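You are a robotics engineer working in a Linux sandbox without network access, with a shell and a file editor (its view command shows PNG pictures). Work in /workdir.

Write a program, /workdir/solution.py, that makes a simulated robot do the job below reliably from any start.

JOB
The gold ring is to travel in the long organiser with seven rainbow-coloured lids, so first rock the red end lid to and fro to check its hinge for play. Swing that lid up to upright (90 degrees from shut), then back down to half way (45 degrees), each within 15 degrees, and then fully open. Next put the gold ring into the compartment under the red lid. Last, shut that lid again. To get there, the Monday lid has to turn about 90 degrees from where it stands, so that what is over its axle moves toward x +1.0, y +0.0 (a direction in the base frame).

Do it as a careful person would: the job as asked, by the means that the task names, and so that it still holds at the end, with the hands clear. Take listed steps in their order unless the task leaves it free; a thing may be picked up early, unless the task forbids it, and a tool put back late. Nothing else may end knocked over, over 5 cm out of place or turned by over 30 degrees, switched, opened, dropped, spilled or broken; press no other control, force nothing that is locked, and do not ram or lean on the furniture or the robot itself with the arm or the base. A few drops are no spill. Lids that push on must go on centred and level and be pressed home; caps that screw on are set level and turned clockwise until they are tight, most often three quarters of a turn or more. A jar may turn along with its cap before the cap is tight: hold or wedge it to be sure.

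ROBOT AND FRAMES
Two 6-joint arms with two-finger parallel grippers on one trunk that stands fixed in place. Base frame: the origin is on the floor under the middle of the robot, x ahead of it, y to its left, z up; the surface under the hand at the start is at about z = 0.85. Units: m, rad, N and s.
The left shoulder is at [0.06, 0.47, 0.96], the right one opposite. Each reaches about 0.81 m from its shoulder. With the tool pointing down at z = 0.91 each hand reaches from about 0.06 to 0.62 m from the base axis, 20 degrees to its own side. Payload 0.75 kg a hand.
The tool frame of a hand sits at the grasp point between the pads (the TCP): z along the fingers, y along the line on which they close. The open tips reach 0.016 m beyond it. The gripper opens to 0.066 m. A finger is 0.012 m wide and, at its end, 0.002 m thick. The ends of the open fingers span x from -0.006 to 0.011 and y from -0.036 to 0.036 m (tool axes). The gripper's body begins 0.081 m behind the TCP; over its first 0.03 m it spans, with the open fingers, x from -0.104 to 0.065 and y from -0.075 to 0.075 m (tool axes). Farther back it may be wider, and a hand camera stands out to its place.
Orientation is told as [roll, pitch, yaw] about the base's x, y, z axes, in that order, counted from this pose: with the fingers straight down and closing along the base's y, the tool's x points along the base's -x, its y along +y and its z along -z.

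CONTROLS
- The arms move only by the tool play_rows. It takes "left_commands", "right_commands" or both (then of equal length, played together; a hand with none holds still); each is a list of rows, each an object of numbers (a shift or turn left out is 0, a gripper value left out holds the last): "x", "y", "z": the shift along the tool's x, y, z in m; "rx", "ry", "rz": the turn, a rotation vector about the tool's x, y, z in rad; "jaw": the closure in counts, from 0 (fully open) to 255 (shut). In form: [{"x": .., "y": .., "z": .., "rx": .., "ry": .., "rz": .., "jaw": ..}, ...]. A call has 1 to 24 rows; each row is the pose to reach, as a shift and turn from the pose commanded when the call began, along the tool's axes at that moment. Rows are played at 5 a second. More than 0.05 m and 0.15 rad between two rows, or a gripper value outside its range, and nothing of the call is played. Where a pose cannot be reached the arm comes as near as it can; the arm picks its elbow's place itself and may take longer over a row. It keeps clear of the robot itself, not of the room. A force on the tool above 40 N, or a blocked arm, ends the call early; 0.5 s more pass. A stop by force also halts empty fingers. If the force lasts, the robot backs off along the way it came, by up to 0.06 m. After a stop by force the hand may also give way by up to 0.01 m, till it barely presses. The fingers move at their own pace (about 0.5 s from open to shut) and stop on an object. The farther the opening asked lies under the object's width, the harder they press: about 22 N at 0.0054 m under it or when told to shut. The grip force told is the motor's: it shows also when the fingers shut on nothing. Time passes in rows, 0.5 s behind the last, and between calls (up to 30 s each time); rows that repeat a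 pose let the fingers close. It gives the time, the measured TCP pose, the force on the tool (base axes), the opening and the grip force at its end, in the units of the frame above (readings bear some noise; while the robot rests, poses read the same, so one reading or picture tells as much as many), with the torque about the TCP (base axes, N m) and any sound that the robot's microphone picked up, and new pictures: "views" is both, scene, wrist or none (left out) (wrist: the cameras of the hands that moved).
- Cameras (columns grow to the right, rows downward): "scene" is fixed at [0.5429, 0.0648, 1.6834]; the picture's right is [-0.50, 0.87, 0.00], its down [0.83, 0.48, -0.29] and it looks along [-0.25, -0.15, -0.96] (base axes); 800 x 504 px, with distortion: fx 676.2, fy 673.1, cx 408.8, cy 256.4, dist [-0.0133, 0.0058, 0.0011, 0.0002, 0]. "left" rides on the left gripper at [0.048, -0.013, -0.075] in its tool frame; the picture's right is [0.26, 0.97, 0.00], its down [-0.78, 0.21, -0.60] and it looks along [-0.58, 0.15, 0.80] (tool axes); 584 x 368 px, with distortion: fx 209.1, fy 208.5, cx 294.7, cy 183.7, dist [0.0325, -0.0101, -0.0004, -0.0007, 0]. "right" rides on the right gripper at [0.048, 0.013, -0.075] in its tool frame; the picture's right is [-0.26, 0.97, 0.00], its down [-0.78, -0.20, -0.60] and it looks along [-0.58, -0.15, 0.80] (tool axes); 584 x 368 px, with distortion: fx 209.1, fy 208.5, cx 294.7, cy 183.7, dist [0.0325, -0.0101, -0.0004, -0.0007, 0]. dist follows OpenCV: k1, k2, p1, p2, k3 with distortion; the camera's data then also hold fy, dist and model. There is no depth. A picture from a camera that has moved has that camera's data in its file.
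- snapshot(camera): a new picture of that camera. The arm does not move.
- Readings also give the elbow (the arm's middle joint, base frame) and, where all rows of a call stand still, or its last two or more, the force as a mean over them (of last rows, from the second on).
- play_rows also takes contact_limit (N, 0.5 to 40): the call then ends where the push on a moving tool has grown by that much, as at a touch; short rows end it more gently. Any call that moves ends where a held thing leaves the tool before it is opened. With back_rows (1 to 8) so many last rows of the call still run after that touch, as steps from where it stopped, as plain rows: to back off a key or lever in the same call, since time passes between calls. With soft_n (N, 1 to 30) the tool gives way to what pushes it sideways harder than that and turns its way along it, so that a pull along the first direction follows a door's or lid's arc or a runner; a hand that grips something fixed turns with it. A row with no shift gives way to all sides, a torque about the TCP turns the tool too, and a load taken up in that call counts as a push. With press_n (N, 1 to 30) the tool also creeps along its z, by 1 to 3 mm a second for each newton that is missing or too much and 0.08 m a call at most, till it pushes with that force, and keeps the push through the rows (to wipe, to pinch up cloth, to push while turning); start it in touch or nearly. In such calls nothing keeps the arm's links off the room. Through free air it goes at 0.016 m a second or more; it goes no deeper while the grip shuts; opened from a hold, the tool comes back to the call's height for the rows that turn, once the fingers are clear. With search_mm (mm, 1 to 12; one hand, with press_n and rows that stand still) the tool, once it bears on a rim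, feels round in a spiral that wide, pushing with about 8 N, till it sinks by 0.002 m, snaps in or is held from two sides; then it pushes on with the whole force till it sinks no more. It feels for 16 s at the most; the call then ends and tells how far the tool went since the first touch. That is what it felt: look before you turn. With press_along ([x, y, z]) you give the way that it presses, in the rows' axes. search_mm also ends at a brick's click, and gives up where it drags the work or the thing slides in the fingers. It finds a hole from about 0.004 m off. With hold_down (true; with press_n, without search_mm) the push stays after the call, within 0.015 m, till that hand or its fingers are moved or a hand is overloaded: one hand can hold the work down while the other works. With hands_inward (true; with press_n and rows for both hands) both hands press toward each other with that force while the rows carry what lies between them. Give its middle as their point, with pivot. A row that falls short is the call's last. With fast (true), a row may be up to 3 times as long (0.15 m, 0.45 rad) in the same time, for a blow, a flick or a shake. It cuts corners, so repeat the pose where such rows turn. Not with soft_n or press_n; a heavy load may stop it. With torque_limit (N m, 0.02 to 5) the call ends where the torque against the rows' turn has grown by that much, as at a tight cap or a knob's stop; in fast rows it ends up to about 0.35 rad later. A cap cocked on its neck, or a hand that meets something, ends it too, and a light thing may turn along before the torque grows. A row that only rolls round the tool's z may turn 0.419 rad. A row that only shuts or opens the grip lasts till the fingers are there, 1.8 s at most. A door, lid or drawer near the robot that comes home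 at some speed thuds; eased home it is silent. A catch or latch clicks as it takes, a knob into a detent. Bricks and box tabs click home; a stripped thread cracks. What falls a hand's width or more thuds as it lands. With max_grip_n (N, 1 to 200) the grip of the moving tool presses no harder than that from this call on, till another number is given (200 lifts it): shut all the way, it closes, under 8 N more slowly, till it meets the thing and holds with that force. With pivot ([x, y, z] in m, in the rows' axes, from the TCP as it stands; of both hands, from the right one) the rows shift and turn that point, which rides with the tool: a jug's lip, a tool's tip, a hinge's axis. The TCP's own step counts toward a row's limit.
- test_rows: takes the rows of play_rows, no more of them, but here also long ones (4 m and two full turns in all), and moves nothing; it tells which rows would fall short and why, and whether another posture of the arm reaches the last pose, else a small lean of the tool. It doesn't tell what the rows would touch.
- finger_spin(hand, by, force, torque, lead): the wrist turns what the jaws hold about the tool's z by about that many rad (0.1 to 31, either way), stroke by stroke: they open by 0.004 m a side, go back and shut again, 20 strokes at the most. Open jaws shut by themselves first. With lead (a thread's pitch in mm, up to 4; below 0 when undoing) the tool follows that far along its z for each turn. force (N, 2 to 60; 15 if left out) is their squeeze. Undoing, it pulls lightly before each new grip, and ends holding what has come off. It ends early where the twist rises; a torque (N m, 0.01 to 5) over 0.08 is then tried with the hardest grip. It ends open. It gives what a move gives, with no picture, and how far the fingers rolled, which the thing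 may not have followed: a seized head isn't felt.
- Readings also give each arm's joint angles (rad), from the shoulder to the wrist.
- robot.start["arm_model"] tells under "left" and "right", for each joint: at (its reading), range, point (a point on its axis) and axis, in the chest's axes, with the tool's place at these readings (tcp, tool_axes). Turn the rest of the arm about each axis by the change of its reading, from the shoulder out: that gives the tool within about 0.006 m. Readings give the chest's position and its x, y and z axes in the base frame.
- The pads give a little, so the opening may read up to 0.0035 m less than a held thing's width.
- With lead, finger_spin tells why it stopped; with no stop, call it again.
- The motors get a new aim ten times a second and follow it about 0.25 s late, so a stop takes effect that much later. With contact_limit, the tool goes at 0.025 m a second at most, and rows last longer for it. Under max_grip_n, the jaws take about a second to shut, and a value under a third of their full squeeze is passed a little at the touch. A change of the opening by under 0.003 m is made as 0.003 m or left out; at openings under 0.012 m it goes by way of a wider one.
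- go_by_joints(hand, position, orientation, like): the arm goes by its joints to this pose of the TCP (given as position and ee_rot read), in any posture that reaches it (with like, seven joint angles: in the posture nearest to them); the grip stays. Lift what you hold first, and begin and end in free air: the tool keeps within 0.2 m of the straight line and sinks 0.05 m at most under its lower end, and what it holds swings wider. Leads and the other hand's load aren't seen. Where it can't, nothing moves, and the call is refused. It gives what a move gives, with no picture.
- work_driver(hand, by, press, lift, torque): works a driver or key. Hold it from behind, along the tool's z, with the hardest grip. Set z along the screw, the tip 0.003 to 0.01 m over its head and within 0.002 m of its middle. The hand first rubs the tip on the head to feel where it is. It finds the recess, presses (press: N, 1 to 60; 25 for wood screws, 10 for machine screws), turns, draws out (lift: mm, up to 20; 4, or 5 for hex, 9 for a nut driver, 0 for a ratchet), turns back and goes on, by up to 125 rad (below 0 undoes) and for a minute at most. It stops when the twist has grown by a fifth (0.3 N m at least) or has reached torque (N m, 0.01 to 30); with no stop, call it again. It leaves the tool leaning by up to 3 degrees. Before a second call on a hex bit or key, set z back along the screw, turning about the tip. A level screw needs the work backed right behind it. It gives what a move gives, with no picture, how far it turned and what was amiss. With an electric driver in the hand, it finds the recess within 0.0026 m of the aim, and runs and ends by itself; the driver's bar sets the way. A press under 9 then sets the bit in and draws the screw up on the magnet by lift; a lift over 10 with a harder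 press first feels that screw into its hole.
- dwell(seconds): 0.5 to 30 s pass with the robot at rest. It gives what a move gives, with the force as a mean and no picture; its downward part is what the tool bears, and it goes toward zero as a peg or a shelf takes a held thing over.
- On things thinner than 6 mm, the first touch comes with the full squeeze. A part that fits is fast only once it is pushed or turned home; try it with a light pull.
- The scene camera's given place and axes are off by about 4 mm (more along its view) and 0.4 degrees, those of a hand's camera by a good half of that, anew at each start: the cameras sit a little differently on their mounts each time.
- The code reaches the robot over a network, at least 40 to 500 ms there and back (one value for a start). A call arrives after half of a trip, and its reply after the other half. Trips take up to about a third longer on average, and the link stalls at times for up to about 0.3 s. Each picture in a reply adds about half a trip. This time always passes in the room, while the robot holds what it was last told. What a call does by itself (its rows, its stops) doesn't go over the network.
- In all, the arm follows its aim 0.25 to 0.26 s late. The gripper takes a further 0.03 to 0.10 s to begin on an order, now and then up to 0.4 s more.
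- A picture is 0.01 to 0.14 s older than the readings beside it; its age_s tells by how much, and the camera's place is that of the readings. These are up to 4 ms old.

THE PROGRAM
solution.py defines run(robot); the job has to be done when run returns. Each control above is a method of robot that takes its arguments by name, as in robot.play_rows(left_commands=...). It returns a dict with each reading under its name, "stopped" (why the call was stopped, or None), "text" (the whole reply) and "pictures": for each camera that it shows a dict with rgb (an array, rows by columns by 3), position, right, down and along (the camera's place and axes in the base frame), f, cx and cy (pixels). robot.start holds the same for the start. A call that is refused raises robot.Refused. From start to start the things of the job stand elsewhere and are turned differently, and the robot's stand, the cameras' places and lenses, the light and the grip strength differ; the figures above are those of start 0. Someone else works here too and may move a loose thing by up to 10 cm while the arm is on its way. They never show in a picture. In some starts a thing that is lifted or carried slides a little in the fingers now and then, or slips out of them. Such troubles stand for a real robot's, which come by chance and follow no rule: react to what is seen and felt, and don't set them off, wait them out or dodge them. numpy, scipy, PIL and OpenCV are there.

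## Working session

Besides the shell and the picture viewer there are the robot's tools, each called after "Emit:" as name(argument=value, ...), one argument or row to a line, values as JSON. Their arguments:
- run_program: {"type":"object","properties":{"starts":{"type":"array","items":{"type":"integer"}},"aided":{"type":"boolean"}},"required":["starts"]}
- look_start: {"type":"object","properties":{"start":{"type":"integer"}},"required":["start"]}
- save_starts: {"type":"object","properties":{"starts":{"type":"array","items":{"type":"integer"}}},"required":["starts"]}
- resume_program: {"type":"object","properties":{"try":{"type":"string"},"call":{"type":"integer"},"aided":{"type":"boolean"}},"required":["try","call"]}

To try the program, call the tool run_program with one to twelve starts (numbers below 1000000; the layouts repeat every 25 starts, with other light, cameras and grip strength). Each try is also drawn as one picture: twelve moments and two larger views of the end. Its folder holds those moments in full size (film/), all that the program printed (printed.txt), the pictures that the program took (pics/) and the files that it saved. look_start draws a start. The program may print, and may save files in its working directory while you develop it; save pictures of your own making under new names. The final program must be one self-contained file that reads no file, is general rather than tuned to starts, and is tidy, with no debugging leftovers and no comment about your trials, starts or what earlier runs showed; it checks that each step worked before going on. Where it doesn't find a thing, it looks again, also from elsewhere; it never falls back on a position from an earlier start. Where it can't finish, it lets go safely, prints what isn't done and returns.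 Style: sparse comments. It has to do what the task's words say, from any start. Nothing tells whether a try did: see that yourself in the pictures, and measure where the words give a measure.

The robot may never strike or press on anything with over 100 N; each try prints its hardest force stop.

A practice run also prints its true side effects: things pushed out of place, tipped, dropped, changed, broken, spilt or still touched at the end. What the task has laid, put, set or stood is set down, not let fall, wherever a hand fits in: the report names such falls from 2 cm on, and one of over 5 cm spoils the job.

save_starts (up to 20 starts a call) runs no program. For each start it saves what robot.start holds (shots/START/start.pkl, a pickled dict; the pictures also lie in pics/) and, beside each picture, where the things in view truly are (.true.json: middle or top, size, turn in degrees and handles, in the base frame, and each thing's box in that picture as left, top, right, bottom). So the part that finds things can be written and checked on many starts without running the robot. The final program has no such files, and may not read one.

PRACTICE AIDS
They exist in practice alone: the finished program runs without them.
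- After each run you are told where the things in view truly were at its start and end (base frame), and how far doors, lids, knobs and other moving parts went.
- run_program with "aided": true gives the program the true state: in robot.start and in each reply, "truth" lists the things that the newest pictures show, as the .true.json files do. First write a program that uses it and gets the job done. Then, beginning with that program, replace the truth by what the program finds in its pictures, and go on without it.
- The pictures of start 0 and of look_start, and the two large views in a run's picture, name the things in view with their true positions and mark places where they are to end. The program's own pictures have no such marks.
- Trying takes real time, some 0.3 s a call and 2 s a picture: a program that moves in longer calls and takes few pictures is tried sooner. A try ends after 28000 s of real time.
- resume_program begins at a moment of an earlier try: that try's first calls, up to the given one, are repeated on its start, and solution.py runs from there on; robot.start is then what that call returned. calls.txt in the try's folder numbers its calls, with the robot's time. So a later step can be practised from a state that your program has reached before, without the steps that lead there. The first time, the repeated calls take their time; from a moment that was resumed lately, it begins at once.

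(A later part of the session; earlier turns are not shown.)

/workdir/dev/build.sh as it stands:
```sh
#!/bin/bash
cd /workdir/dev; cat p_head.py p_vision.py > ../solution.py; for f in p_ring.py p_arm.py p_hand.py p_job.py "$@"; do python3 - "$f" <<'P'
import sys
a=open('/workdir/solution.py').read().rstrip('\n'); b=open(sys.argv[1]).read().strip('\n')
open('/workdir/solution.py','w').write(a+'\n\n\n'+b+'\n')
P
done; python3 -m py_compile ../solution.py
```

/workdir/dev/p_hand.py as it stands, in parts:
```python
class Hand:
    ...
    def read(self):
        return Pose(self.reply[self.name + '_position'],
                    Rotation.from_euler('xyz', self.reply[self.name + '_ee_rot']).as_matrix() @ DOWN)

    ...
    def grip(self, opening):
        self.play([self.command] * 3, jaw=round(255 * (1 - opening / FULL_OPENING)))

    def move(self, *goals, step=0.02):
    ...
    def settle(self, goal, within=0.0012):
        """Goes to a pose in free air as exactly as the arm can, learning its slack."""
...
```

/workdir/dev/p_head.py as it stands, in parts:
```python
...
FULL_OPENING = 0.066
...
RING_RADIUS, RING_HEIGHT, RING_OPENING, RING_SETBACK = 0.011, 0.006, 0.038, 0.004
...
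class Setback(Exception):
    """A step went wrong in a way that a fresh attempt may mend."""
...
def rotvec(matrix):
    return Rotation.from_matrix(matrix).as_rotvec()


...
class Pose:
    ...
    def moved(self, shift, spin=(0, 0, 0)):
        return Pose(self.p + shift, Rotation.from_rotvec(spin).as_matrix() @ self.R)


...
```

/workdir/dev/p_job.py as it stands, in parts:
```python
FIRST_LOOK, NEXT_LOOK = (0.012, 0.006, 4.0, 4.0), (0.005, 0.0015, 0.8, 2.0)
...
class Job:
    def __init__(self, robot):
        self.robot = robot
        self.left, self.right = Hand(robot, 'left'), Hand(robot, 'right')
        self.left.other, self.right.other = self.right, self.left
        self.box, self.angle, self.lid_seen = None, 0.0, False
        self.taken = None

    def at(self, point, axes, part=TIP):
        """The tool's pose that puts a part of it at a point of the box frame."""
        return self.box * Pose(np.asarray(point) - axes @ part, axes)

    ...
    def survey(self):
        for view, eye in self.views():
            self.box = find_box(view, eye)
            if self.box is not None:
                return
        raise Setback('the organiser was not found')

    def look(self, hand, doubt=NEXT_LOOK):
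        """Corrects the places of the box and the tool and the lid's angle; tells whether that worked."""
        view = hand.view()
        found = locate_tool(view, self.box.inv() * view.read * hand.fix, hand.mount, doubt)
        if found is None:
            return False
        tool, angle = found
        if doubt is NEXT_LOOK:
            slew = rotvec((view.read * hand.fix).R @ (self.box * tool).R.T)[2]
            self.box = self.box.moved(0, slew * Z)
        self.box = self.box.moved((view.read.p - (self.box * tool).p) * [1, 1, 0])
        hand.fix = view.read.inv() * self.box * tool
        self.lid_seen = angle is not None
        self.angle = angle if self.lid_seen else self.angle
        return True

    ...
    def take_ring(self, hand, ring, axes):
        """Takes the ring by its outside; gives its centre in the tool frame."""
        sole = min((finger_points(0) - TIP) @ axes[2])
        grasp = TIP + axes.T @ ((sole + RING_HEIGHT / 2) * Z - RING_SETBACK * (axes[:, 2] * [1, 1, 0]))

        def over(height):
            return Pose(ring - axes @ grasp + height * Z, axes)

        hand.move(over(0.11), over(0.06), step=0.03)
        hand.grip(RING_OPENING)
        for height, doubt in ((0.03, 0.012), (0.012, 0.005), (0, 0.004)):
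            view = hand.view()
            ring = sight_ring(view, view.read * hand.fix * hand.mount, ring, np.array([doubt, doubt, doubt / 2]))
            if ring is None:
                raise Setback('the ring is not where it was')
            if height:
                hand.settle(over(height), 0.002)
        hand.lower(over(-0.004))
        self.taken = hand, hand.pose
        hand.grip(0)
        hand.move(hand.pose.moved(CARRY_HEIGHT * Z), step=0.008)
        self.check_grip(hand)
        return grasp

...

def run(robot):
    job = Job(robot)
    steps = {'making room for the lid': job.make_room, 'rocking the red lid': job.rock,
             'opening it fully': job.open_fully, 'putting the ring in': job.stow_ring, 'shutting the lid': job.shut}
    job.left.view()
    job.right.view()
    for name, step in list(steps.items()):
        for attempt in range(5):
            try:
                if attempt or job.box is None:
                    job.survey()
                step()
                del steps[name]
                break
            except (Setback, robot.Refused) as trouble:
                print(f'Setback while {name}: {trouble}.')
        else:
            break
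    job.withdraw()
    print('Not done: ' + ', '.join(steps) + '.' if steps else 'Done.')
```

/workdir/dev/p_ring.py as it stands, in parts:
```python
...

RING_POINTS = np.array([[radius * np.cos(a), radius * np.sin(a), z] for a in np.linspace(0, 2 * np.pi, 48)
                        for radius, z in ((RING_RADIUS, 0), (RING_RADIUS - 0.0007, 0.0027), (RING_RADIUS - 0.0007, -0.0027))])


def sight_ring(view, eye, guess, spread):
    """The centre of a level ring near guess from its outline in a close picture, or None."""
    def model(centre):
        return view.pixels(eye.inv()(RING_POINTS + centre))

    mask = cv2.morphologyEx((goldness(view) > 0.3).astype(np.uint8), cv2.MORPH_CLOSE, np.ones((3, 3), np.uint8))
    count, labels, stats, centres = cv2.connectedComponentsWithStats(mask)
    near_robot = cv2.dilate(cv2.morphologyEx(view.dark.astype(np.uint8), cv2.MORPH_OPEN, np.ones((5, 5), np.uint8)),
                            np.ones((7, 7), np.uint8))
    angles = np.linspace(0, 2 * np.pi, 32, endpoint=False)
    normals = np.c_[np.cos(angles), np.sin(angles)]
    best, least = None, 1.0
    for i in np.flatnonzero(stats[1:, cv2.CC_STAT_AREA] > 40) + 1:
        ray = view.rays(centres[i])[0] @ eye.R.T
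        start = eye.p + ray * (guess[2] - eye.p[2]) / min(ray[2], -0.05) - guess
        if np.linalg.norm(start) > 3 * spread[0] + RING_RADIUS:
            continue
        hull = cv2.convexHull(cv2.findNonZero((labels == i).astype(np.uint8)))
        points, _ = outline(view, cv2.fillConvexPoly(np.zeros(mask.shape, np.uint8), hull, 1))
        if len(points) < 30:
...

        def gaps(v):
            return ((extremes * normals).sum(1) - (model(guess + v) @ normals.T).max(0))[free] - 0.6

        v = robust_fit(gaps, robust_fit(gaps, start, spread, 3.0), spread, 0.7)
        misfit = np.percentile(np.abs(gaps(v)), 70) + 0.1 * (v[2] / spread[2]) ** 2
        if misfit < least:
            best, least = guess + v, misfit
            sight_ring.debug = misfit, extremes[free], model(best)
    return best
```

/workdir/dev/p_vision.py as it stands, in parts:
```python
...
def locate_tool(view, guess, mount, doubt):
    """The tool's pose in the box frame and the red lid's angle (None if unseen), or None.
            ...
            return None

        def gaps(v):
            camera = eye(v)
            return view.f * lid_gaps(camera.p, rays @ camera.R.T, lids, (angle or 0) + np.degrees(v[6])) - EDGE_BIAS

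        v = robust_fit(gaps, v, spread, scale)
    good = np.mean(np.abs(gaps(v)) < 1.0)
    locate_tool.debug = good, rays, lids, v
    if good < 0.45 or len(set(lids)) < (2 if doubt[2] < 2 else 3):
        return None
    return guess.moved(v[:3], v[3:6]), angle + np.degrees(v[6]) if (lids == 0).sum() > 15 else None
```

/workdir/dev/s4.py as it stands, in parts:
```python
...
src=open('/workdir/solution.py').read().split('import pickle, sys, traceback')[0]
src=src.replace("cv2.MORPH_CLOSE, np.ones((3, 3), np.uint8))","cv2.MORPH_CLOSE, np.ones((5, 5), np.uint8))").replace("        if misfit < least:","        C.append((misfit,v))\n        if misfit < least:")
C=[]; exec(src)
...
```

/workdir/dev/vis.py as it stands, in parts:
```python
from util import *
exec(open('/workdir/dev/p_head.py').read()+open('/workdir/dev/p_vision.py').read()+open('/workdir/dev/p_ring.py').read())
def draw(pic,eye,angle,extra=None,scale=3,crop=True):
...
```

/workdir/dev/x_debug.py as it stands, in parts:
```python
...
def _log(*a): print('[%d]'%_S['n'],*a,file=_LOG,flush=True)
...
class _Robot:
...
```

```bash
cd /workdir; cp dev/p_job.py dev/old_job_024.py; python3 - <<'E'
import re
def rep(f,a,b):
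    s=open(f).read(); assert s.count(a)==1,(f,a,s.count(a)); open(f,'w').write(s.replace(a,b))
R='dev/p_ring.py'; J='dev/p_job.py'; V='dev/p_vision.py'
rep(R,"cv2.MORPH_CLOSE, np.ones((3, 3), np.uint8))","cv2.MORPH_CLOSE, np.ones((5, 5), np.uint8))")
rep(R,"best, least = None, 1.0","best, least = None, 2.5")
rep(R,"            sight_ring.debug = misfit, extremes[free], model(best)\n","")
rep(R,"""RING_POINTS = np.array([[radius * np.cos(a), radius * np.sin(a), z] for a in np.linspace(0, 2 * np.pi, 48)
                        for radius, z in ((RING_RADIUS, 0), (RING_RADIUS - 0.0007, 0.0027), (RING_RADIUS - 0.0007, -0.0027))])
""","""RING_POINTS = np.array([[(RING_RADIUS - inset) * np.cos(a), (RING_RADIUS - inset) * np.sin(a), z]
                        for a in np.linspace(0, 2 * np.pi, 48) for inset, z in ((0, 0), (7e-4, 0.0027), (7e-4, -0.0027))])
""")
rep(V,"    locate_tool.debug = good, rays, lids, v\n","")
rep(J,"""        if doubt is NEXT_LOOK:
            slew = rotvec((view.read * hand.fix).R @ (self.box * tool).R.T)[2]
            self.box""","""        slew = rotvec((view.read * hand.fix).R @ (self.box * tool).R.T)[2]
        if doubt is NEXT_LOOK or abs(slew) > 0.15:
            self.box""")
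rep(J,"""        hand.move(over(0.11), over(0.06), step=0.03)
        hand.grip(RING_OPENING)
        for height, doubt in ((0.03, 0.012), (0.012, 0.005), (0, 0.004)):
            view = hand.view()
            ring = sight_ring(view, view.read * hand.fix * hand.mount, ring, np.array([doubt, doubt, doubt / 2]))
            if ring is None:
                raise Setback('the ring is not where it was')
            if height:
                hand.settle(over(height), 0.002)
""","""        def sighted(doubt):
            view = hand.view()
            place = sight_ring(view, view.read * hand.fix * hand.mount, ring, np.array([doubt, doubt, doubt / 2]))
            if place is None:
                raise Setback('the ring is not where it was')
            return place

        hand.move(over(0.11), over(0.08), step=0.03)
        hand.grip(FULL_OPENING)
        ring = sighted(0.014)
        hand.grip(RING_OPENING)
        for height, doubt in ((0.03, 0.006), (0.012, 0.004)):
            hand.settle(over(height), 0.002)
            ring = sighted(doubt)
""")
s=open(J).read()
s=s[:s.index('def run(robot):')].rstrip('\n')+'''

    def attempt(self, name, step, needs_box=True):
        """Tries a step until it works, looking afresh after each setback; tells whether it did."""
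        for again in range(5):
            try:
                if needs_box and (again or self.box is None):
                    self.survey()
                step()
                return True
            except (Setback, self.robot.Refused) as trouble:
                print(f'Setback while {name}: {trouble}.')
        return False


def run(robot):
    job = Job(robot)
    steps = [('rocking the red lid', job.rock), ('opening it fully', job.open_fully),
             ('putting the ring in', job.stow_ring), ('shutting the lid', job.shut)]
    job.attempt('making room for the lid', job.make_room)
    while steps and job.attempt(*steps[0]):
        del steps[0]
    undone = [name for name, _ in steps]
    if not job.attempt('clearing the hands', job.withdraw, needs_box=False):
        undone.append('clearing the hands')
    print('Not done: ' + ', '.join(undone) + '.' if undone else 'Done.')
'''
open(J,'w').write(s)
rep(J,"""        self.taken = None

    def at(""","""        self.taken = None
        self.left.view()
        self.right.view()

    def at(""")
E
cat > dev/x_fault.py <<'E'
import os
_START=None
_F={'count':{}}
def _once(key,n=1):
    _F['count'][key]=_F['count'].get(key,0)+1
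    return _F['count'][key]==n
def _install(robot):
    plan=FAULTS
    seed=int(abs(robot.start['pictures']['scene']['position'][0])*1e6+abs(robot.start['pictures']['scene']['position'][1])*1e7)
    rng=np.random.default_rng(seed)
    fault=plan[rng.integers(len(plan))]
    _log('!! FAULT',fault); print('FAULT',fault)
    if fault=='dark':
        snap=_Robot.snapshot
        def snapshot(s,**k):
            r=snap(s,**k)
            if k['camera']=='scene': r['pictures']['scene']['rgb']=r['pictures']['scene']['rgb']*0+120
            return r
        _Robot.snapshot=snapshot
    if fault=='drop':
        carry=Job.carry
        def c(j,h,goal):
            if _once('drop'):
                f=rng.uniform(0.2,1.0); _log('!! FAULT drop at',f)
                p=h.pose; carry(j,h,p.moved(f*(goal.p-p.p),f*rotvec(goal.R@p.R.T)))
                h.grip(0.03); h.grip(0)
            carry(j,h,goal)
        Job.carry=c
    if fault=='boxmoved':
        un=Job.unlatch
        def u(j):
            if _once('b'):
                a=rng.uniform(0,6.28); d=rng.uniform(0.02,0.1); y=rng.uniform(-0.3,0.3); _log('!! FAULT box',a,d,y)
                j.box=j.box.moved([d*np.cos(a),d*np.sin(a),0],y*Z)
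            un(j)
        Job.unlatch=u
    if fault=='ringmoved':
        tk=Job.take_ring
        def t(j,h,ring,axes):
            if _once('r'):
                a=rng.uniform(1.0,4.0); d=rng.uniform(0.02,0.06); _log('!! FAULT ring',a,d)
                ring=ring+j.box.R@[d*np.cos(a),d*np.sin(a),0]
            return tk(j,h,ring,axes)
        Job.take_ring=t
    if fault=='over':
        sw=Job.swing
        def s(j,side,target,within):
            if _once('s'):
                sw(j,1,120,4); raise Setback('injected')
            sw(j,side,target,within)
        Job.swing=s
_run2=run
def run(robot):
    _install(robot); _run2(robot)
E
echo "FAULTS=['dark','drop','drop','boxmoved','ringmoved','over']" > dev/x_sel.py
dev/build.sh x_debug.py x_sel.py x_fault.py; awk 'length>120' dev/p_*.py | grep -v "^$" | head
```

```text
                        for a in np.linspace(0, 2 * np.pi, 48) for inset, z in ((0, 0), (7e-4, 0.0027), (7e-4, -0.0027))])
```

Emit:
run_program(
  starts=[216,219,220,222,223,225,226,229,230,231],
  aided=true,
)

```text
start 216: the program ran to its end; ended at 275 s after 140 calls; force stops 0; side effects: none; picture: runs/025_start216/film.png
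truly, at the start (base frame, m): Monday lid middle [0.477, 0.014, 0.876], turned to -0.0 degrees (shut 0.0, open 120.0); gold ring middle [0.458, 0.077, 0.853], turned -62.0 degrees; Monday compartment top [0.48, 0.014, 0.853], turned -90.0 degrees; Thursday lid middle [0.477, -0.09, 0.876], turned to -0.0 degrees (shut 0.0, open 120.0); Friday lid middle [0.477, -0.125, 0.876], turned to -0.0 degrees (shut 0.0, open 120.0); Wednesday lid middle [0.477, -0.056, 0.876], turned to -0.0 degrees (shut 0.0, open 120.0); Saturday lid middle [0.477, -0.159, 0.876], turned to -0.0 degrees (shut 0.0, open 120.0); Tuesday lid middle [0.477, -0.021, 0.876], turned to -0.0 degrees (shut 0.0, open 120.0); weekly pill organiser middle [0.48, -0.09, 0.862], turned -90.0 degrees; Sunday lid middle [0.477, -0.194, 0.876], turned to -0.0 degrees (shut 0.0, open 120.0); travel bottle cap middle [0.61, 0.23, 0.968], turned -80.0 degrees; travel bottle middle [0.61, 0.23, 0.911], turned -80.0 degrees; mixing cup middle [0.6, 0.12, 0.885], turned -90.0 degrees; hand wash bottle pump middle [0.715, 0.13, 1.009], slid to -0.0 (shut 0.0, open 0.012); measuring jug middle [0.63, 0.38, 0.922], turned 110.0 degrees; lavender oil bottle cap middle [0.73, 0.23, 0.963], turned -90.0 degrees
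truly, at the end (base frame, m): Monday lid middle [0.459, 0.036, 0.876], turned to -0.0 degrees (shut 0.0, open 120.0); Monday compartment top [0.463, 0.036, 0.853], turned -89.0 degrees; Sunday lid middle [0.463, -0.171, 0.876], turned to -0.0 degrees (shut 0.0, open 120.0); Saturday lid middle [0.462, -0.137, 0.876], turned to -0.0 degrees (shut 0.0, open 120.0); Friday lid middle [0.462, -0.102, 0.876], turned to -0.0 degrees (shut 0.0, open 120.0); Thursday lid middle [0.461, -0.068, 0.876], turned to -0.0 degrees (shut 0.0, open 120.0); weekly pill organiser middle [0.464, -0.068, 0.862], turned -89.0 degrees; Wednesday lid middle [0.461, -0.033, 0.876], turned to -0.0 degrees (shut 0.0, open 120.0); Tuesday lid middle [0.46, 0.002, 0.876], turned to -0.0 degrees (shut 0.0, open 120.0); sponge middle [0.62, -0.31, 0.866]; mixing cup middle [0.6, 0.12, 0.885], turned -90.0 degrees
truly, parts that move: Monday lid turns from 0 (shut) to 120 (open) degrees: -0 at the start, -0 to 120 on the way, -0 at the end; Thursday lid turns from 0 (shut) to 120 (open) degrees: -0 at the start, -0 to -0 on the way, -0 at the end; Friday lid turns from 0 (shut) to 120 (open) degrees: -0 at the start, -0 to -0 on the way, -0 at the end; Wednesday lid turns from 0 (shut) to 120 (open) degrees: -0 at the start, -0 to -0 on the way, -0 at the end; Saturday lid turns from 0 (shut) to 120 (open) degrees: -0 at the start, -0 to -0 on the way, -0 at the end; Tuesday lid turns from 0 (shut) to 120 (open) degrees: -0 at the start, -0 to -0 on the way, -0 at the end; Sunday lid turns from 0 (shut) to 120 (open) degrees: -0 at the start, -0 to -0 on the way, -0 at the end; hand wash bottle pump slides from 0 (shut) to 12 (open) mm: -0 at the start, -0 to -0 on the way, -0 at the end
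FAULT over
Setback while rocking the red lid: injected.
Done.

start 219: the program ran to its end; ended at 308 s after 190 calls; force stops 0; side effects: none; picture: runs/025_start219/film.png
truly, at the start (base frame, m): Monday lid middle [0.427, 0.014, 0.876], turned to -0.0 degrees (shut 0.0, open 120.0); gold ring middle [0.318, 0.017, 0.853], turned -172.0 degrees; Monday compartment top [0.43, 0.014, 0.853], turned -90.0 degrees; Friday lid middle [0.427, -0.125, 0.876], turned to -0.0 degrees (shut 0.0, open 120.0); Thursday lid middle [0.427, -0.09, 0.876], turned to -0.0 degrees (shut 0.0, open 120.0); Saturday lid middle [0.427, -0.159, 0.876], turned to -0.0 degrees (shut 0.0, open 120.0); Wednesday lid middle [0.427, -0.055, 0.876], turned to -0.0 degrees (shut 0.0, open 120.0); Sunday lid middle [0.427, -0.194, 0.876], turned to -0.0 degrees (shut 0.0, open 120.0); travel bottle cap middle [0.56, 0.23, 0.968], turned -80.0 degrees; weekly pill organiser middle [0.43, -0.09, 0.862], turned -90.0 degrees; Tuesday lid middle [0.427, -0.021, 0.876], turned to -0.0 degrees (shut 0.0, open 120.0); travel bottle middle [0.56, 0.23, 0.911], turned -80.0 degrees; mixing cup middle [0.55, 0.12, 0.885], turned -90.0 degrees; hand wash bottle pump middle [0.665, 0.13, 1.009], slid to -0.0 (shut 0.0, open 0.012); measuring jug middle [0.58, 0.38, 0.922], turned 110.0 degrees; lavender oil bottle cap middle [0.68, 0.23, 0.963], turned -90.0 degrees
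truly, at the end (base frame, m): Monday lid middle [0.432, 0.019, 0.876], turned to -0.0 degrees (shut 0.0, open 120.0); gold ring middle [0.318, 0.017, 0.853], turned -172.0 degrees; Monday compartment top [0.435, 0.019, 0.853], turned -91.0 degrees; Sunday lid middle [0.427, -0.189, 0.876], turned to -0.0 degrees (shut 0.0, open 120.0); Saturday lid middle [0.428, -0.154, 0.876], turned to -0.0 degrees (shut 0.0, open 120.0); Friday lid middle [0.429, -0.12, 0.876], turned to -0.0 degrees (shut 0.0, open 120.0); Thursday lid middle [0.43, -0.085, 0.876], turned to -0.0 degrees (shut 0.0, open 120.0); travel bottle cap middle [0.56, 0.23, 0.968], turned -80.0 degrees; weekly pill organiser middle [0.433, -0.085, 0.862], turned -91.0 degrees; Wednesday lid middle [0.43, -0.051, 0.876], turned to -0.0 degrees (shut 0.0, open 120.0); travel bottle middle [0.56, 0.23, 0.911], turned -80.0 degrees; sponge middle [0.57, -0.31, 0.866]; measuring jug middle [0.58, 0.38, 0.922], turned 110.0 degrees; Tuesday lid middle [0.431, -0.016, 0.876], turned to -0.0 degrees (shut 0.0, open 120.0); mixing cup middle [0.55, 0.12, 0.885], turned -90.0 degrees
truly, parts that move: Monday lid turns from 0 (shut) to 120 (open) degrees: -0 at the start, -0 to 120 on the way, -0 at the end; Friday lid turns from 0 (shut) to 120 (open) degrees: -0 at the start, -0 to -0 on the way, -0 at the end; Thursday lid turns from 0 (shut) to 120 (open) degrees: -0 at the start, -0 to -0 on the way, -0 at the end; Saturday lid turns from 0 (shut) to 120 (open) degrees: -0 at the start, -0 to -0 on the way, -0 at the end; Wednesday lid turns from 0 (shut) to 120 (open) degrees: -0 at the start, -0 to -0 on the way, -0 at the end; Sunday lid turns from 0 (shut) to 120 (open) degrees: -0 at the start, -0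 to -0 on the way, -0 at the end; Tuesday lid turns from 0 (shut) to 120 (open) degrees: -0 at the start, -0 to -0 on the way, -0 at the end; hand wash bottle pump slides from 0 (shut) to 12 (open) mm: -0 at the start, -0 to -0 on the way, -0 at the end
FAULT dark
Setback while rocking the red lid: the red lid stands at 104 degrees, not 88.
Setback while rocking the red lid: the red lid stands at 104 degrees, not 88.
Done.

start 220: the program ran to its end; ended at 371 s after 226 calls; force stops 0; side effects: none; picture: runs/025_start220/film.png
truly, at the start (base frame, m): Monday lid middle [0.427, -0.036, 0.876], turned to -0.0 degrees (shut 0.0, open 120.0); gold ring middle [0.352, 0.014, 0.853], turned 68.0 degrees; Monday compartment top [0.43, -0.036, 0.853], turned -90.0 degrees; Friday lid middle [0.427, -0.175, 0.876], turned to -0.0 degrees (shut 0.0, open 120.0); Thursday lid middle [0.427, -0.14, 0.876], turned to -0.0 degrees (shut 0.0, open 120.0); Saturday lid middle [0.427, -0.209, 0.876], turned to -0.0 degrees (shut 0.0, open 120.0); Wednesday lid middle [0.427, -0.106, 0.876], turned to -0.0 degrees (shut 0.0, open 120.0); Sunday lid middle [0.427, -0.244, 0.876], turned to -0.0 degrees (shut 0.0, open 120.0); weekly pill organiser middle [0.43, -0.14, 0.862], turned -90.0 degrees; Tuesday lid middle [0.427, -0.071, 0.876], turned to -0.0 degrees (shut 0.0, open 120.0); travel bottle cap middle [0.56, 0.18, 0.968], turned -80.0 degrees; mixing cup middle [0.55, 0.07, 0.885], turned -90.0 degrees; travel bottle middle [0.56, 0.18, 0.911], turned -80.0 degrees; sponge middle [0.57, -0.36, 0.866]; hand wash bottle pump middle [0.665, 0.08, 1.009], slid to -0.0 (shut 0.0, open 0.012); vitamin caplet middle [0.643, -0.095, 0.857],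 turned -90.0 degrees
truly, at the end (base frame, m): Monday lid middle [0.436, -0.029, 0.876], turned to -0.0 degrees (shut 0.0, open 120.0); Monday compartment top [0.439, -0.029, 0.853], turned -91.0 degrees; Sunday lid middle [0.431, -0.236, 0.876], turned to -0.0 degrees (shut 0.0, open 120.0); Saturday lid middle [0.432, -0.201, 0.876], turned to -0.0 degrees (shut 0.0, open 120.0); Friday lid middle [0.433, -0.167, 0.876], turned to -0.0 degrees (shut 0.0, open 120.0); Thursday lid middle [0.433, -0.132, 0.876], turned to -0.0 degrees (shut 0.0, open 120.0); weekly pill organiser middle [0.437, -0.132, 0.862], turned -91.0 degrees; Wednesday lid middle [0.434, -0.098, 0.876], turned to -0.0 degrees (shut 0.0, open 120.0); travel bottle cap middle [0.56, 0.18, 0.968], turned -80.0 degrees; Tuesday lid middle [0.435, -0.063, 0.876], turned to -0.0 degrees (shut 0.0, open 120.0); measuring jug middle [0.58, 0.33, 0.922], turned 110.0 degrees; travel bottle middle [0.56, 0.18, 0.911], turned -80.0 degrees; sponge middle [0.57, -0.36, 0.866]; silver ring middle [0.56, 0.472, 0.857], turned -90.0 degrees; mixing cup middle [0.55, 0.07, 0.885], turned -90.0 degrees
truly, parts that move: Monday lid turns from 0 (shut) to 120 (open) degrees: -0 at the start, -0 to 120 on the way, -0 at the end; Friday lid turns from 0 (shut) to 120 (open) degrees: -0 at the start, -0 to -0 on the way, -0 at the end; Thursday lid turns from 0 (shut) to 120 (open) degrees: -0 at the start, -0 to -0 on the way, -0 at the end; Saturday lid turns from 0 (shut) to 120 (open) degrees: -0 at the start, -0 to -0 on the way, -0 at the end; Wednesday lid turns from 0 (shut) to 120 (open) degrees: -0 at the start, -0 to -0 on the way, -0 at the end; Sunday lid turns from 0 (shut) to 120 (open) degrees: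 -0 at the start, -0 to -0 on the way, -0 at the end; Tuesday lid turns from 0 (shut) to 120 (open) degrees: -0 at the start, -0 to -0 on the way, -0 at the end; hand wash bottle pump slides from 0 (shut) to 12 (open) mm: -0 at the start, -0 to -0 on the way, -0 at the end
FAULT dark
Setback while rocking the red lid: the red lid stands at 100 degrees, not 88.
Setback while rocking the red lid: the red lid stands at 100 degrees, not 88.
Done.

start 222: the program ran to its end; ended at 233 s after 148 calls; force stops 0; side effects: none; picture: runs/025_start222/film.png
truly, at the start (base frame, m): Monday lid middle [0.477, 0.014, 0.876], turned to -0.0 degrees (shut 0.0, open 120.0); gold ring middle [0.315, 0.027, 0.853], turned 116.0 degrees; Monday compartment top [0.48, 0.014, 0.853], turned -90.0 degrees; Friday lid middle [0.477, -0.125, 0.876], turned to -0.0 degrees (shut 0.0, open 120.0); Thursday lid middle [0.477, -0.09, 0.876], turned to -0.0 degrees (shut 0.0, open 120.0); Saturday lid middle [0.477, -0.159, 0.876], turned to -0.0 degrees (shut 0.0, open 120.0); Wednesday lid middle [0.477, -0.055, 0.876], turned to -0.0 degrees (shut 0.0, open 120.0); Sunday lid middle [0.477, -0.194, 0.876], turned to -0.0 degrees (shut 0.0, open 120.0); Tuesday lid middle [0.477, -0.021, 0.876], turned to -0.0 degrees (shut 0.0, open 120.0); weekly pill organiser middle [0.48, -0.09, 0.862], turned -90.0 degrees; travel bottle cap middle [0.61, 0.23, 0.968], turned -80.0 degrees; travel bottle middle [0.61, 0.23, 0.911], turned -80.0 degrees; mixing cup middle [0.6, 0.12, 0.885], turned -90.0 degrees; hand wash bottle pump middle [0.715, 0.13, 1.009], slid to -0.0 (shut 0.0, open 0.012); measuring jug middle [0.63, 0.38, 0.922], turned 110.0 degrees
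truly, at the end (base frame, m): Monday lid middle [0.482, 0.013, 0.876], turned to -0.0 degrees (shut 0.0, open 120.0); Monday compartment top [0.485, 0.013, 0.853], turned -90.0 degrees; Sunday lid middle [0.483, -0.194, 0.876], turned to -0.0 degrees (shut 0.0, open 120.0); Saturday lid middle [0.483, -0.16, 0.876], turned to -0.0 degrees (shut 0.0, open 120.0); Friday lid middle [0.483, -0.125, 0.876], turned to -0.0 degrees (shut 0.0, open 120.0); Thursday lid middle [0.482, -0.09, 0.876], turned to -0.0 degrees (shut 0.0, open 120.0); weekly pill organiser middle [0.486, -0.09, 0.862], turned -90.0 degrees; Wednesday lid middle [0.482, -0.056, 0.876], turned to -0.0 degrees (shut 0.0, open 120.0); Tuesday lid middle [0.482, -0.021, 0.876], turned to -0.0 degrees (shut 0.0, open 120.0); sponge middle [0.62, -0.31, 0.866]; mixing cup middle [0.6, 0.12, 0.885], turned -90.0 degrees
truly, parts that move: Monday lid turns from 0 (shut) to 120 (open) degrees: -0 at the start, -0 to 120 on the way, -0 at the end; Friday lid turns from 0 (shut) to 120 (open) degrees: -0 at the start, -0 to -0 on the way, -0 at the end; Thursday lid turns from 0 (shut) to 120 (open) degrees: -0 at the start, -0 to -0 on the way, -0 at the end; Saturday lid turns from 0 (shut) to 120 (open) degrees: -0 at the start, -0 to -0 on the way, -0 at the end; Wednesday lid turns from 0 (shut) to 120 (open) degrees: -0 at the start, -0 to -0 on the way, -0 at the end; Sunday lid turns from 0 (shut) to 120 (open) degrees: -0 at the start, -0 to -0 on the way, -0 at the end; Tuesday lid turns from 0 (shut) to 120 (open) degrees: -0 at the start, -0 to -0 on the way, -0 at the end; hand wash bottle pump slides from 0 (shut) to 12 (open) mm: -0 at the start, -0 to -0 on the way, -0 at the end
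FAULT dark
Done.

start 223: the program ran to its end; ended at 189 s after 128 calls; force stops 0; side effects: none; picture: runs/025_start223/film.png
truly, at the start (base frame, m): Monday lid middle [0.427, 0.014, 0.876], turned to -0.0 degrees (shut 0.0, open 120.0); gold ring middle [0.323, -0.003, 0.853], turned 34.0 degrees; Monday compartment top [0.43, 0.014, 0.853], turned -90.0 degrees; Thursday lid middle [0.427, -0.09, 0.876], turned to -0.0 degrees (shut 0.0, open 120.0); Wednesday lid middle [0.427, -0.055, 0.876], turned to -0.0 degrees (shut 0.0, open 120.0); Friday lid middle [0.427, -0.125, 0.876], turned to -0.0 degrees (shut 0.0, open 120.0); Tuesday lid middle [0.427, -0.021, 0.876], turned to -0.0 degrees (shut 0.0, open 120.0); Saturday lid middle [0.427, -0.159, 0.876], turned to -0.0 degrees (shut 0.0, open 120.0); weekly pill organiser middle [0.43, -0.09, 0.862], turned -90.0 degrees; Sunday lid middle [0.427, -0.194, 0.876], turned to -0.0 degrees (shut 0.0, open 120.0); travel bottle cap middle [0.56, 0.23, 0.968], turned -80.0 degrees; mixing cup middle [0.55, 0.12, 0.885], turned -90.0 degrees; travel bottle middle [0.56, 0.23, 0.911], turned -80.0 degrees; hand wash bottle pump middle [0.665, 0.13, 1.009], slid to -0.0 (shut 0.0, open 0.012); sponge middle [0.57, -0.31, 0.866]; vitamin caplet middle [0.643, -0.045, 0.857], turned -90.0 degrees
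truly, at the end (base frame, m): Monday lid middle [0.427, 0.016, 0.876], turned to -0.0 degrees (shut 0.0, open 120.0); Monday compartment top [0.43, 0.016, 0.853], turned -90.0 degrees; Sunday lid middle [0.428, -0.191, 0.876], turned to -0.0 degrees (shut 0.0, open 120.0); Saturday lid middle [0.428, -0.157, 0.876], turned to -0.0 degrees (shut 0.0, open 120.0); Friday lid middle [0.428, -0.122, 0.876], turned to -0.0 degrees (shut 0.0, open 120.0); Thursday lid middle [0.427, -0.088, 0.876], turned to -0.0 degrees (shut 0.0, open 120.0); travel bottle cap middle [0.56, 0.23, 0.968], turned -80.0 degrees; weekly pill organiser middle [0.431, -0.088, 0.862], turned -90.0 degrees; Wednesday lid middle [0.427, -0.053, 0.876], turned to -0.0 degrees (shut 0.0, open 120.0); travel bottle middle [0.56, 0.23, 0.911], turned -80.0 degrees; measuring jug middle [0.58, 0.38, 0.922], turned 110.0 degrees; Tuesday lid middle [0.427, -0.019, 0.876], turned to -0.0 degrees (shut 0.0, open 120.0); sponge middle [0.57, -0.31, 0.866]; mixing cup middle [0.55, 0.12, 0.885], turned -90.0 degrees; lavender oil bottle cap middle [0.68, 0.23, 0.963], turned -90.0 degrees
truly, parts that move: Monday lid turns from 0 (shut) to 120 (open) degrees: -0 at the start, -0 to 120 on the way, -0 at the end; Thursday lid turns from 0 (shut) to 120 (open) degrees: -0 at the start, -0 to -0 on the way, -0 at the end; Wednesday lid turns from 0 (shut) to 120 (open) degrees: -0 at the start, -0 to -0 on the way, -0 at the end; Friday lid turns from 0 (shut) to 120 (open) degrees: -0 at the start, -0 to -0 on the way, -0 at the end; Tuesday lid turns from 0 (shut) to 120 (open) degrees: -0 at the start, -0 to -0 on the way, -0 at the end; Saturday lid turns from 0 (shut) to 120 (open) degrees: -0 at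 the start, -0 to -0 on the way, -0 at the end; Sunday lid turns from 0 (shut) to 120 (open) degrees: -0 at the start, -0 to -0 on the way, -0 at the end; hand wash bottle pump slides from 0 (shut) to 12 (open) mm: -0 at the start, -0 to -0 on the way, -0 at the end
FAULT ringmoved
Setback while putting the ring in: the ring is not where it was.
Done.

start 225: the program ran to its end; ended at 218 s after 139 calls; force stops 0; side effects: none; picture: runs/025_start225/film.png
truly, at the start (base frame, m): Monday lid middle [0.477, -0.036, 0.876], turned to -0.0 degrees (shut 0.0, open 120.0); gold ring middle [0.465, 0.117, 0.853], turned 36.0 degrees; Monday compartment top [0.48, -0.036, 0.853], turned -90.0 degrees; Wednesday lid middle [0.477, -0.106, 0.876], turned to -0.0 degrees (shut 0.0, open 120.0); Thursday lid middle [0.477, -0.14, 0.876], turned to -0.0 degrees (shut 0.0, open 120.0); Tuesday lid middle [0.477, -0.071, 0.876], turned to -0.0 degrees (shut 0.0, open 120.0); Friday lid middle [0.477, -0.175, 0.876], turned to -0.0 degrees (shut 0.0, open 120.0); weekly pill organiser middle [0.48, -0.14, 0.862], turned -90.0 degrees; Saturday lid middle [0.477, -0.209, 0.876], turned to -0.0 degrees (shut 0.0, open 120.0); Sunday lid middle [0.477, -0.244, 0.876], turned to -0.0 degrees (shut 0.0, open 120.0); travel bottle cap middle [0.61, 0.18, 0.968], turned -80.0 degrees; mixing cup middle [0.6, 0.07, 0.885], turned -90.0 degrees; travel bottle middle [0.61, 0.18, 0.911], turned -80.0 degrees
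truly, at the end (base frame, m): Monday lid middle [0.482, -0.035, 0.876], turned to -0.0 degrees (shut 0.0, open 120.0); Monday compartment top [0.485, -0.035, 0.853], turned -90.0 degrees; Sunday lid middle [0.481, -0.242, 0.876], turned to -0.0 degrees (shut 0.0, open 120.0); Saturday lid middle [0.481, -0.208, 0.876], turned to -0.0 degrees (shut 0.0, open 120.0); Friday lid middle [0.481, -0.173, 0.876], turned to -0.0 degrees (shut 0.0, open 120.0); Thursday lid middle [0.481, -0.139, 0.876], turned to -0.0 degrees (shut 0.0, open 120.0); weekly pill organiser middle [0.485, -0.139, 0.862], turned -90.0 degrees; Wednesday lid middle [0.481, -0.104, 0.876], turned to -0.0 degrees (shut 0.0, open 120.0); Tuesday lid middle [0.482, -0.069, 0.876], turned to -0.0 degrees (shut 0.0, open 120.0); travel bottle cap middle [0.61, 0.18, 0.968], turned -80.0 degrees; measuring jug middle [0.63, 0.33, 0.922], turned 110.0 degrees; travel bottle middle [0.61, 0.18, 0.911], turned -80.0 degrees; sponge middle [0.62, -0.36, 0.866]
truly, parts that move: Monday lid turns from 0 (shut) to 120 (open) degrees: -0 at the start, -0 to 120 on the way, -0 at the end; Wednesday lid turns from 0 (shut) to 120 (open) degrees: -0 at the start, -0 to -0 on the way, -0 at the end; Thursday lid turns from 0 (shut) to 120 (open) degrees: -0 at the start, -0 to -0 on the way, -0 at the end; Tuesday lid turns from 0 (shut) to 120 (open) degrees: -0 at the start, -0 to -0 on the way, -0 at the end; Friday lid turns from 0 (shut) to 120 (open) degrees: -0 at the start, -0 to -0 on the way, -0 at the end; Saturday lid turns from 0 (shut) to 120 (open) degrees: -0 at the start, -0 to -0 on the way, -0 at the end; Sunday lid turns from 0 (shut) to 120 (open) degrees: -0 at the start, -0 to -0 on the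 way, -0 at the end; hand wash bottle pump slides from 0 (shut) to 12 (open) mm: -0 at the start, -0 to -0 on the way, -0 at the end
FAULT over
Setback while rocking the red lid: injected.
Done.

start 226: the program ran to its end; ended at 224 s after 148 calls; force stops 0; side effects: none; picture: runs/025_start226/film.png
truly, at the start (base frame, m): Monday lid middle [0.477, -0.036, 0.876], turned to -0.0 degrees (shut 0.0, open 120.0); gold ring middle [0.454, 0.111, 0.853], turned 169.0 degrees; Monday compartment top [0.48, -0.036, 0.853], turned -90.0 degrees; Thursday lid middle [0.477, -0.14, 0.876], turned to -0.0 degrees (shut 0.0, open 120.0); Friday lid middle [0.477, -0.175, 0.876], turned to -0.0 degrees (shut 0.0, open 120.0); Wednesday lid middle [0.477, -0.105, 0.876], turned to -0.0 degrees (shut 0.0, open 120.0); Saturday lid middle [0.477, -0.209, 0.876], turned to -0.0 degrees (shut 0.0, open 120.0); Tuesday lid middle [0.477, -0.071, 0.876], turned to -0.0 degrees (shut 0.0, open 120.0); Sunday lid middle [0.477, -0.244, 0.876], turned to -0.0 degrees (shut 0.0, open 120.0); weekly pill organiser middle [0.48, -0.14, 0.862], turned -90.0 degrees; travel bottle cap middle [0.61, 0.18, 0.968], turned -80.0 degrees; travel bottle middle [0.61, 0.18, 0.911], turned -80.0 degrees; mixing cup middle [0.6, 0.07, 0.885], turned -90.0 degrees; measuring jug middle [0.63, 0.33, 0.922], turned 110.0 degrees; hand wash bottle pump middle [0.715, 0.08, 1.009], slid to -0.0 (shut 0.0, open 0.012); sponge middle [0.62, -0.36, 0.866]
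truly, at the end (base frame, m): Monday lid middle [0.476, -0.036, 0.876], turned to -0.0 degrees (shut 0.0, open 120.0); gold ring middle [0.483, -0.037, 0.856], turned -112.0 degrees; Monday compartment top [0.479, -0.036, 0.853], turned -89.0 degrees; Sunday lid middle [0.479, -0.243, 0.876], turned to -0.0 degrees (shut 0.0, open 120.0); Saturday lid middle [0.479, -0.209, 0.876], turned to -0.0 degrees (shut 0.0, open 120.0); Friday lid middle [0.478, -0.174, 0.876], turned to -0.0 degrees (shut 0.0, open 120.0); Thursday lid middle [0.478, -0.14, 0.876], turned to -0.0 degrees (shut 0.0, open 120.0); weekly pill organiser middle [0.481, -0.14, 0.862], turned -89.0 degrees; Wednesday lid middle [0.477, -0.105, 0.876], turned to -0.0 degrees (shut 0.0, open 120.0); Tuesday lid middle [0.476, -0.071, 0.876], turned to -0.0 degrees (shut 0.0, open 120.0); travel bottle cap middle [0.61, 0.18, 0.968], turned -80.0 degrees; travel bottle middle [0.61, 0.18, 0.911], turned -80.0 degrees; measuring jug middle [0.63, 0.33, 0.922], turned 110.0 degrees; sponge middle [0.62, -0.36, 0.866]
truly, parts that move: Monday lid turns from 0 (shut) to 120 (open) degrees: -0 at the start, -0 to 120 on the way, -0 at the end; Thursday lid turns from 0 (shut) to 120 (open) degrees: -0 at the start, -0 to -0 on the way, -0 at the end; Friday lid turns from 0 (shut) to 120 (open) degrees: -0 at the start, -0 to -0 on the way, -0 at the end; Wednesday lid turns from 0 (shut) to 120 (open) degrees: -0 at the start, -0 to -0 on the way, -0 at the end; Saturday lid turns from 0 (shut) to 120 (open) degrees: -0 at the start, -0 to -0 on the way, -0 at the end; Tuesday lid turns from 0 (shut) to 120 (open) degrees: -0 at the start, -0 to -0 on the way, -0 at the end; Sunday lid turns from 0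 (shut) to 120 (open) degrees: -0 at the start, -0 to -0 on the way, -0 at the end; hand wash bottle pump slides from 0 (shut) to 12 (open) mm: -0 at the start, -0 to -0 on the way, -0 at the end
FAULT drop
Setback while putting the ring in: the ring is not in the fingers.
Done.

start 229: the program ran to its end; ended at 223 s after 151 calls; force stops 0; side effects: none; picture: runs/025_start229/film.png
truly, at the start (base frame, m): Monday lid middle [0.477, -0.036, 0.876], turned to -0.0 degrees (shut 0.0, open 120.0); gold ring middle [0.3, -0.036, 0.853], turned 22.0 degrees; Monday compartment top [0.48, -0.036, 0.853], turned -90.0 degrees; Friday lid middle [0.477, -0.175, 0.876], turned to -0.0 degrees (shut 0.0, open 120.0); Saturday lid middle [0.477, -0.209, 0.876], turned to -0.0 degrees (shut 0.0, open 120.0); Thursday lid middle [0.477, -0.14, 0.876], turned to -0.0 degrees (shut 0.0, open 120.0); Sunday lid middle [0.477, -0.244, 0.876], turned to -0.0 degrees (shut 0.0, open 120.0); Wednesday lid middle [0.477, -0.105, 0.876], turned to -0.0 degrees (shut 0.0, open 120.0); weekly pill organiser middle [0.48, -0.14, 0.862], turned -90.0 degrees; Tuesday lid middle [0.477, -0.071, 0.876], turned to -0.0 degrees (shut 0.0, open 120.0); travel bottle cap middle [0.61, 0.18, 0.968], turned -80.0 degrees; mixing cup middle [0.6, 0.07, 0.885], turned -90.0 degrees; travel bottle middle [0.61, 0.18, 0.911], turned -80.0 degrees; sponge middle [0.62, -0.36, 0.866]; hand wash bottle pump middle [0.715, 0.08, 1.009], slid to -0.0 (shut 0.0, open 0.012); measuring jug middle [0.63, 0.33, 0.922], turned 110.0 degrees
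truly, at the end (base frame, m): Monday lid middle [0.473, -0.034, 0.876], turned to -0.0 degrees (shut 0.0, open 120.0); Monday compartment top [0.476, -0.034, 0.853], turned -89.0 degrees; Sunday lid middle [0.477, -0.241, 0.876], turned to -0.0 degrees (shut 0.0, open 120.0); Saturday lid middle [0.477, -0.207, 0.876], turned to -0.0 degrees (shut 0.0, open 120.0); Friday lid middle [0.476, -0.172, 0.876], turned to -0.0 degrees (shut 0.0, open 120.0); Thursday lid middle [0.475, -0.138, 0.876], turned to -0.0 degrees (shut 0.0, open 120.0); weekly pill organiser middle [0.478, -0.137, 0.862], turned -89.0 degrees; Wednesday lid middle [0.474, -0.103, 0.876], turned to -0.0 degrees (shut 0.0, open 120.0); Tuesday lid middle [0.474, -0.068, 0.876], turned to -0.0 degrees (shut 0.0, open 120.0); travel bottle cap middle [0.61, 0.18, 0.968], turned -80.0 degrees; measuring jug middle [0.63, 0.33, 0.922], turned 110.0 degrees; travel bottle middle [0.61, 0.18, 0.911], turned -80.0 degrees; sponge middle [0.62, -0.36, 0.866]
truly, parts that move: Monday lid turns from 0 (shut) to 120 (open) degrees: -0 at the start, -0 to 120 on the way, -0 at the end; Friday lid turns from 0 (shut) to 120 (open) degrees: -0 at the start, -0 to -0 on the way, -0 at the end; Saturday lid turns from 0 (shut) to 120 (open) degrees: -0 at the start, -0 to -0 on the way, -0 at the end; Thursday lid turns from 0 (shut) to 120 (open) degrees: -0 at the start, -0 to -0 on the way, -0 at the end; Sunday lid turns from 0 (shut) to 120 (open) degrees: -0 at the start, -0 to -0 on the way, -0 at the end; Wednesday lid turns from 0 (shut) to 120 (open) degrees: -0 at the start, -0 to -0 on the way, -0 at the end; Tuesday lid turns from 0 (shut) to 120 (open) degrees: -0 at the start, -0 to -0 on the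 way, -0 at the end; hand wash bottle pump slides from 0 (shut) to 12 (open) mm: -0 at the start, -0 to -0 on the way, -0 at the end
FAULT boxmoved
Setback while putting the ring in: the ring stayed in the fingers.
Done.

start 230: the program ran to its end; ended at 202 s after 143 calls; force stops 0; side effects: none; picture: runs/025_start230/film.png
truly, at the start (base frame, m): Monday lid middle [0.477, -0.036, 0.876], turned to -0.0 degrees (shut 0.0, open 120.0); gold ring middle [0.384, 0.015, 0.853], turned -107.0 degrees; Monday compartment top [0.48, -0.036, 0.853], turned -90.0 degrees; Wednesday lid middle [0.477, -0.105, 0.876], turned to -0.0 degrees (shut 0.0, open 120.0); Thursday lid middle [0.477, -0.14, 0.876], turned to -0.0 degrees (shut 0.0, open 120.0); Tuesday lid middle [0.477, -0.071, 0.876], turned to -0.0 degrees (shut 0.0, open 120.0); travel bottle cap middle [0.61, 0.18, 0.968], turned -80.0 degrees; Friday lid middle [0.477, -0.175, 0.876], turned to -0.0 degrees (shut 0.0, open 120.0); weekly pill organiser middle [0.48, -0.14, 0.862], turned -90.0 degrees; Saturday lid middle [0.477, -0.209, 0.876], turned to -0.0 degrees (shut 0.0, open 120.0); Sunday lid middle [0.477, -0.244, 0.876], turned to -0.0 degrees (shut 0.0, open 120.0); travel bottle middle [0.61, 0.18, 0.911], turned -80.0 degrees; mixing cup middle [0.6, 0.07, 0.885], turned -90.0 degrees; measuring jug middle [0.63, 0.33, 0.922], turned 110.0 degrees; hand wash bottle pump middle [0.715, 0.08, 1.009], slid to -0.0 (shut 0.0, open 0.012); lavender oil bottle cap middle [0.73, 0.18, 0.963], turned -90.0 degrees
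truly, at the end (base frame, m): Monday lid middle [0.492, -0.031, 0.897], turned to 53.3 degrees (shut 0.0, open 120.0); gold ring middle [0.449, -0.094, 0.853], turned 21.0 degrees; Monday compartment top [0.483, -0.031, 0.853], turned -90.0 degrees; Sunday lid middle [0.48, -0.238, 0.876], turned to -0.0 degrees (shut 0.0, open 120.0); Saturday lid middle [0.48, -0.204, 0.876], turned to -0.0 degrees (shut 0.0, open 120.0); Friday lid middle [0.48, -0.169, 0.876], turned to -0.0 degrees (shut 0.0, open 120.0); Thursday lid middle [0.48, -0.135, 0.876], turned to -0.0 degrees (shut 0.0, open 120.0); weekly pill organiser middle [0.483, -0.135, 0.862], turned -90.0 degrees; Wednesday lid middle [0.48, -0.1, 0.876], turned to -0.0 degrees (shut 0.0, open 120.0); Tuesday lid middle [0.48, -0.065, 0.876], turned to -0.0 degrees (shut 0.0, open 120.0); sponge middle [0.62, -0.36, 0.866]
truly, parts that move: Monday lid turns from 0 (shut) to 120 (open) degrees: -0 at the start, -0 to 120 on the way, 53.3 at the end; Wednesday lid turns from 0 (shut) to 120 (open) degrees: -0 at the start, -0 to -0 on the way, -0 at the end; Thursday lid turns from 0 (shut) to 120 (open) degrees: -0 at the start, -0 to -0 on the way, -0 at the end; Tuesday lid turns from 0 (shut) to 120 (open) degrees: -0 at the start, -0 to -0 on the way, -0 at the end; Friday lid turns from 0 (shut) to 120 (open) degrees: -0 at the start, -0 to -0 on the way, -0 at the end; Saturday lid turns from 0 (shut) to 120 (open) degrees: -0 at the start, -0 to -0 on the way, -0 at the end; Sunday lid turns from 0 (shut) to 120 (open) degrees: -0 at the start, -0 to -0 on the way, -0 at the end; hand wash bottle pump slides from 0 (shut) to 12 (open) mm: -0 at the start, -0 to -0 on the way, -0 at the end
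FAULT drop
Setback while putting the ring in: the ring is not in the fingers.
Setback while putting the ring in: the ring lies out of reach.
Setback while putting the ring in: the ring lies out of reach.
Setback while putting the ring in: the ring lies out of reach.
Setback while putting the ring in: the ring lies out of reach.
Not done: putting the ring in, shutting the lid.

start 231: the program ran to its end; ended at 226 s after 153 calls; force stops 0; side effects: none; picture: runs/025_start231/film.png
truly, at the start (base frame, m): Monday lid middle [0.427, -0.086, 0.876], turned to -0.0 degrees (shut 0.0, open 120.0); gold ring middle [0.48, -0.049, 0.853], turned 118.0 degrees; Monday compartment top [0.43, -0.086, 0.853], turned -90.0 degrees; Saturday lid middle [0.427, -0.259, 0.876], turned to -0.0 degrees (shut 0.0, open 120.0); Friday lid middle [0.427, -0.225, 0.876], turned to -0.0 degrees (shut 0.0, open 120.0); Sunday lid middle [0.427, -0.294, 0.876], turned to -0.0 degrees (shut 0.0, open 120.0); Thursday lid middle [0.427, -0.19, 0.876], turned to -0.0 degrees (shut 0.0, open 120.0); Wednesday lid middle [0.427, -0.155, 0.876], turned to -0.0 degrees (shut 0.0, open 120.0); weekly pill organiser middle [0.43, -0.19, 0.862], turned -90.0 degrees; Tuesday lid middle [0.427, -0.121, 0.876], turned to -0.0 degrees (shut 0.0, open 120.0); travel bottle cap middle [0.56, 0.13, 0.968], turned -80.0 degrees; travel bottle middle [0.56, 0.13, 0.911], turned -80.0 degrees; mixing cup middle [0.55, 0.02, 0.885], turned -90.0 degrees; sponge middle [0.57, -0.41, 0.866]; measuring jug middle [0.58, 0.28, 0.922], turned 110.0 degrees; hand wash bottle pump middle [0.665, 0.03, 1.009], slid to -0.0 (shut 0.0, open 0.012)
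truly, at the end (base frame, m): Monday lid middle [0.427, -0.082, 0.876], turned to -0.0 degrees (shut 0.0, open 120.0); Monday compartment top [0.431, -0.082, 0.853], turned -90.0 degrees; Sunday lid middle [0.428, -0.289, 0.876], turned to -0.0 degrees (shut 0.0, open 120.0); Saturday lid middle [0.428, -0.254, 0.876], turned to -0.0 degrees (shut 0.0, open 120.0); Friday lid middle [0.428, -0.22, 0.876], turned to -0.0 degrees (shut 0.0, open 120.0); Thursday lid middle [0.428, -0.185, 0.876], turned to -0.0 degrees (shut 0.0, open 120.0); weekly pill organiser middle [0.431, -0.185, 0.862], turned -90.0 degrees; Wednesday lid middle [0.428, -0.151, 0.876], turned to -0.0 degrees (shut 0.0, open 120.0); Tuesday lid middle [0.427, -0.116, 0.876], turned to -0.0 degrees (shut 0.0, open 120.0); travel bottle cap middle [0.56, 0.13, 0.968], turned -80.0 degrees; measuring jug middle [0.58, 0.28, 0.922], turned 110.0 degrees; travel bottle middle [0.56, 0.13, 0.911], turned -80.0 degrees; sponge middle [0.57, -0.41, 0.866]; jewellery dish middle [0.58, 0.47, 0.858], turned -90.0 degrees; mixing cup middle [0.55, 0.02, 0.885], turned -90.0 degrees
truly, parts that move: Monday lid turns from 0 (shut) to 120 (open) degrees: -0 at the start, -0 to 120 on the way, -0 at the end; Saturday lid turns from 0 (shut) to 120 (open) degrees: -0 at the start, -0 to -0 on the way, -0 at the end; Friday lid turns from 0 (shut) to 120 (open) degrees: -0 at the start, -0 to -0 on the way, -0 at the end; Sunday lid turns from 0 (shut) to 120 (open) degrees: -0 at the start, -0 to -0 on the way, -0 at the end; Thursday lid turns from 0 (shut) to 120 (open) degrees: -0 at the start, -0 to -0 on the way, -0 at the end; Wednesday lid turns from 0 (shut) to 120 (open) degrees: -0 at the start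, -0 to -0 on the way, -0 at the end; Tuesday lid turns from 0 (shut) to 120 (open) degrees: -0 at the start, -0 to -0 on the way, -0 at the end; hand wash bottle pump slides from 0 (shut) to 12 (open) mm: -0 at the start, -0 to -0 on the way, -0 at the end
FAULT boxmoved
Setback while rocking the red lid: the right camera did not show the organiser.
Done.
```

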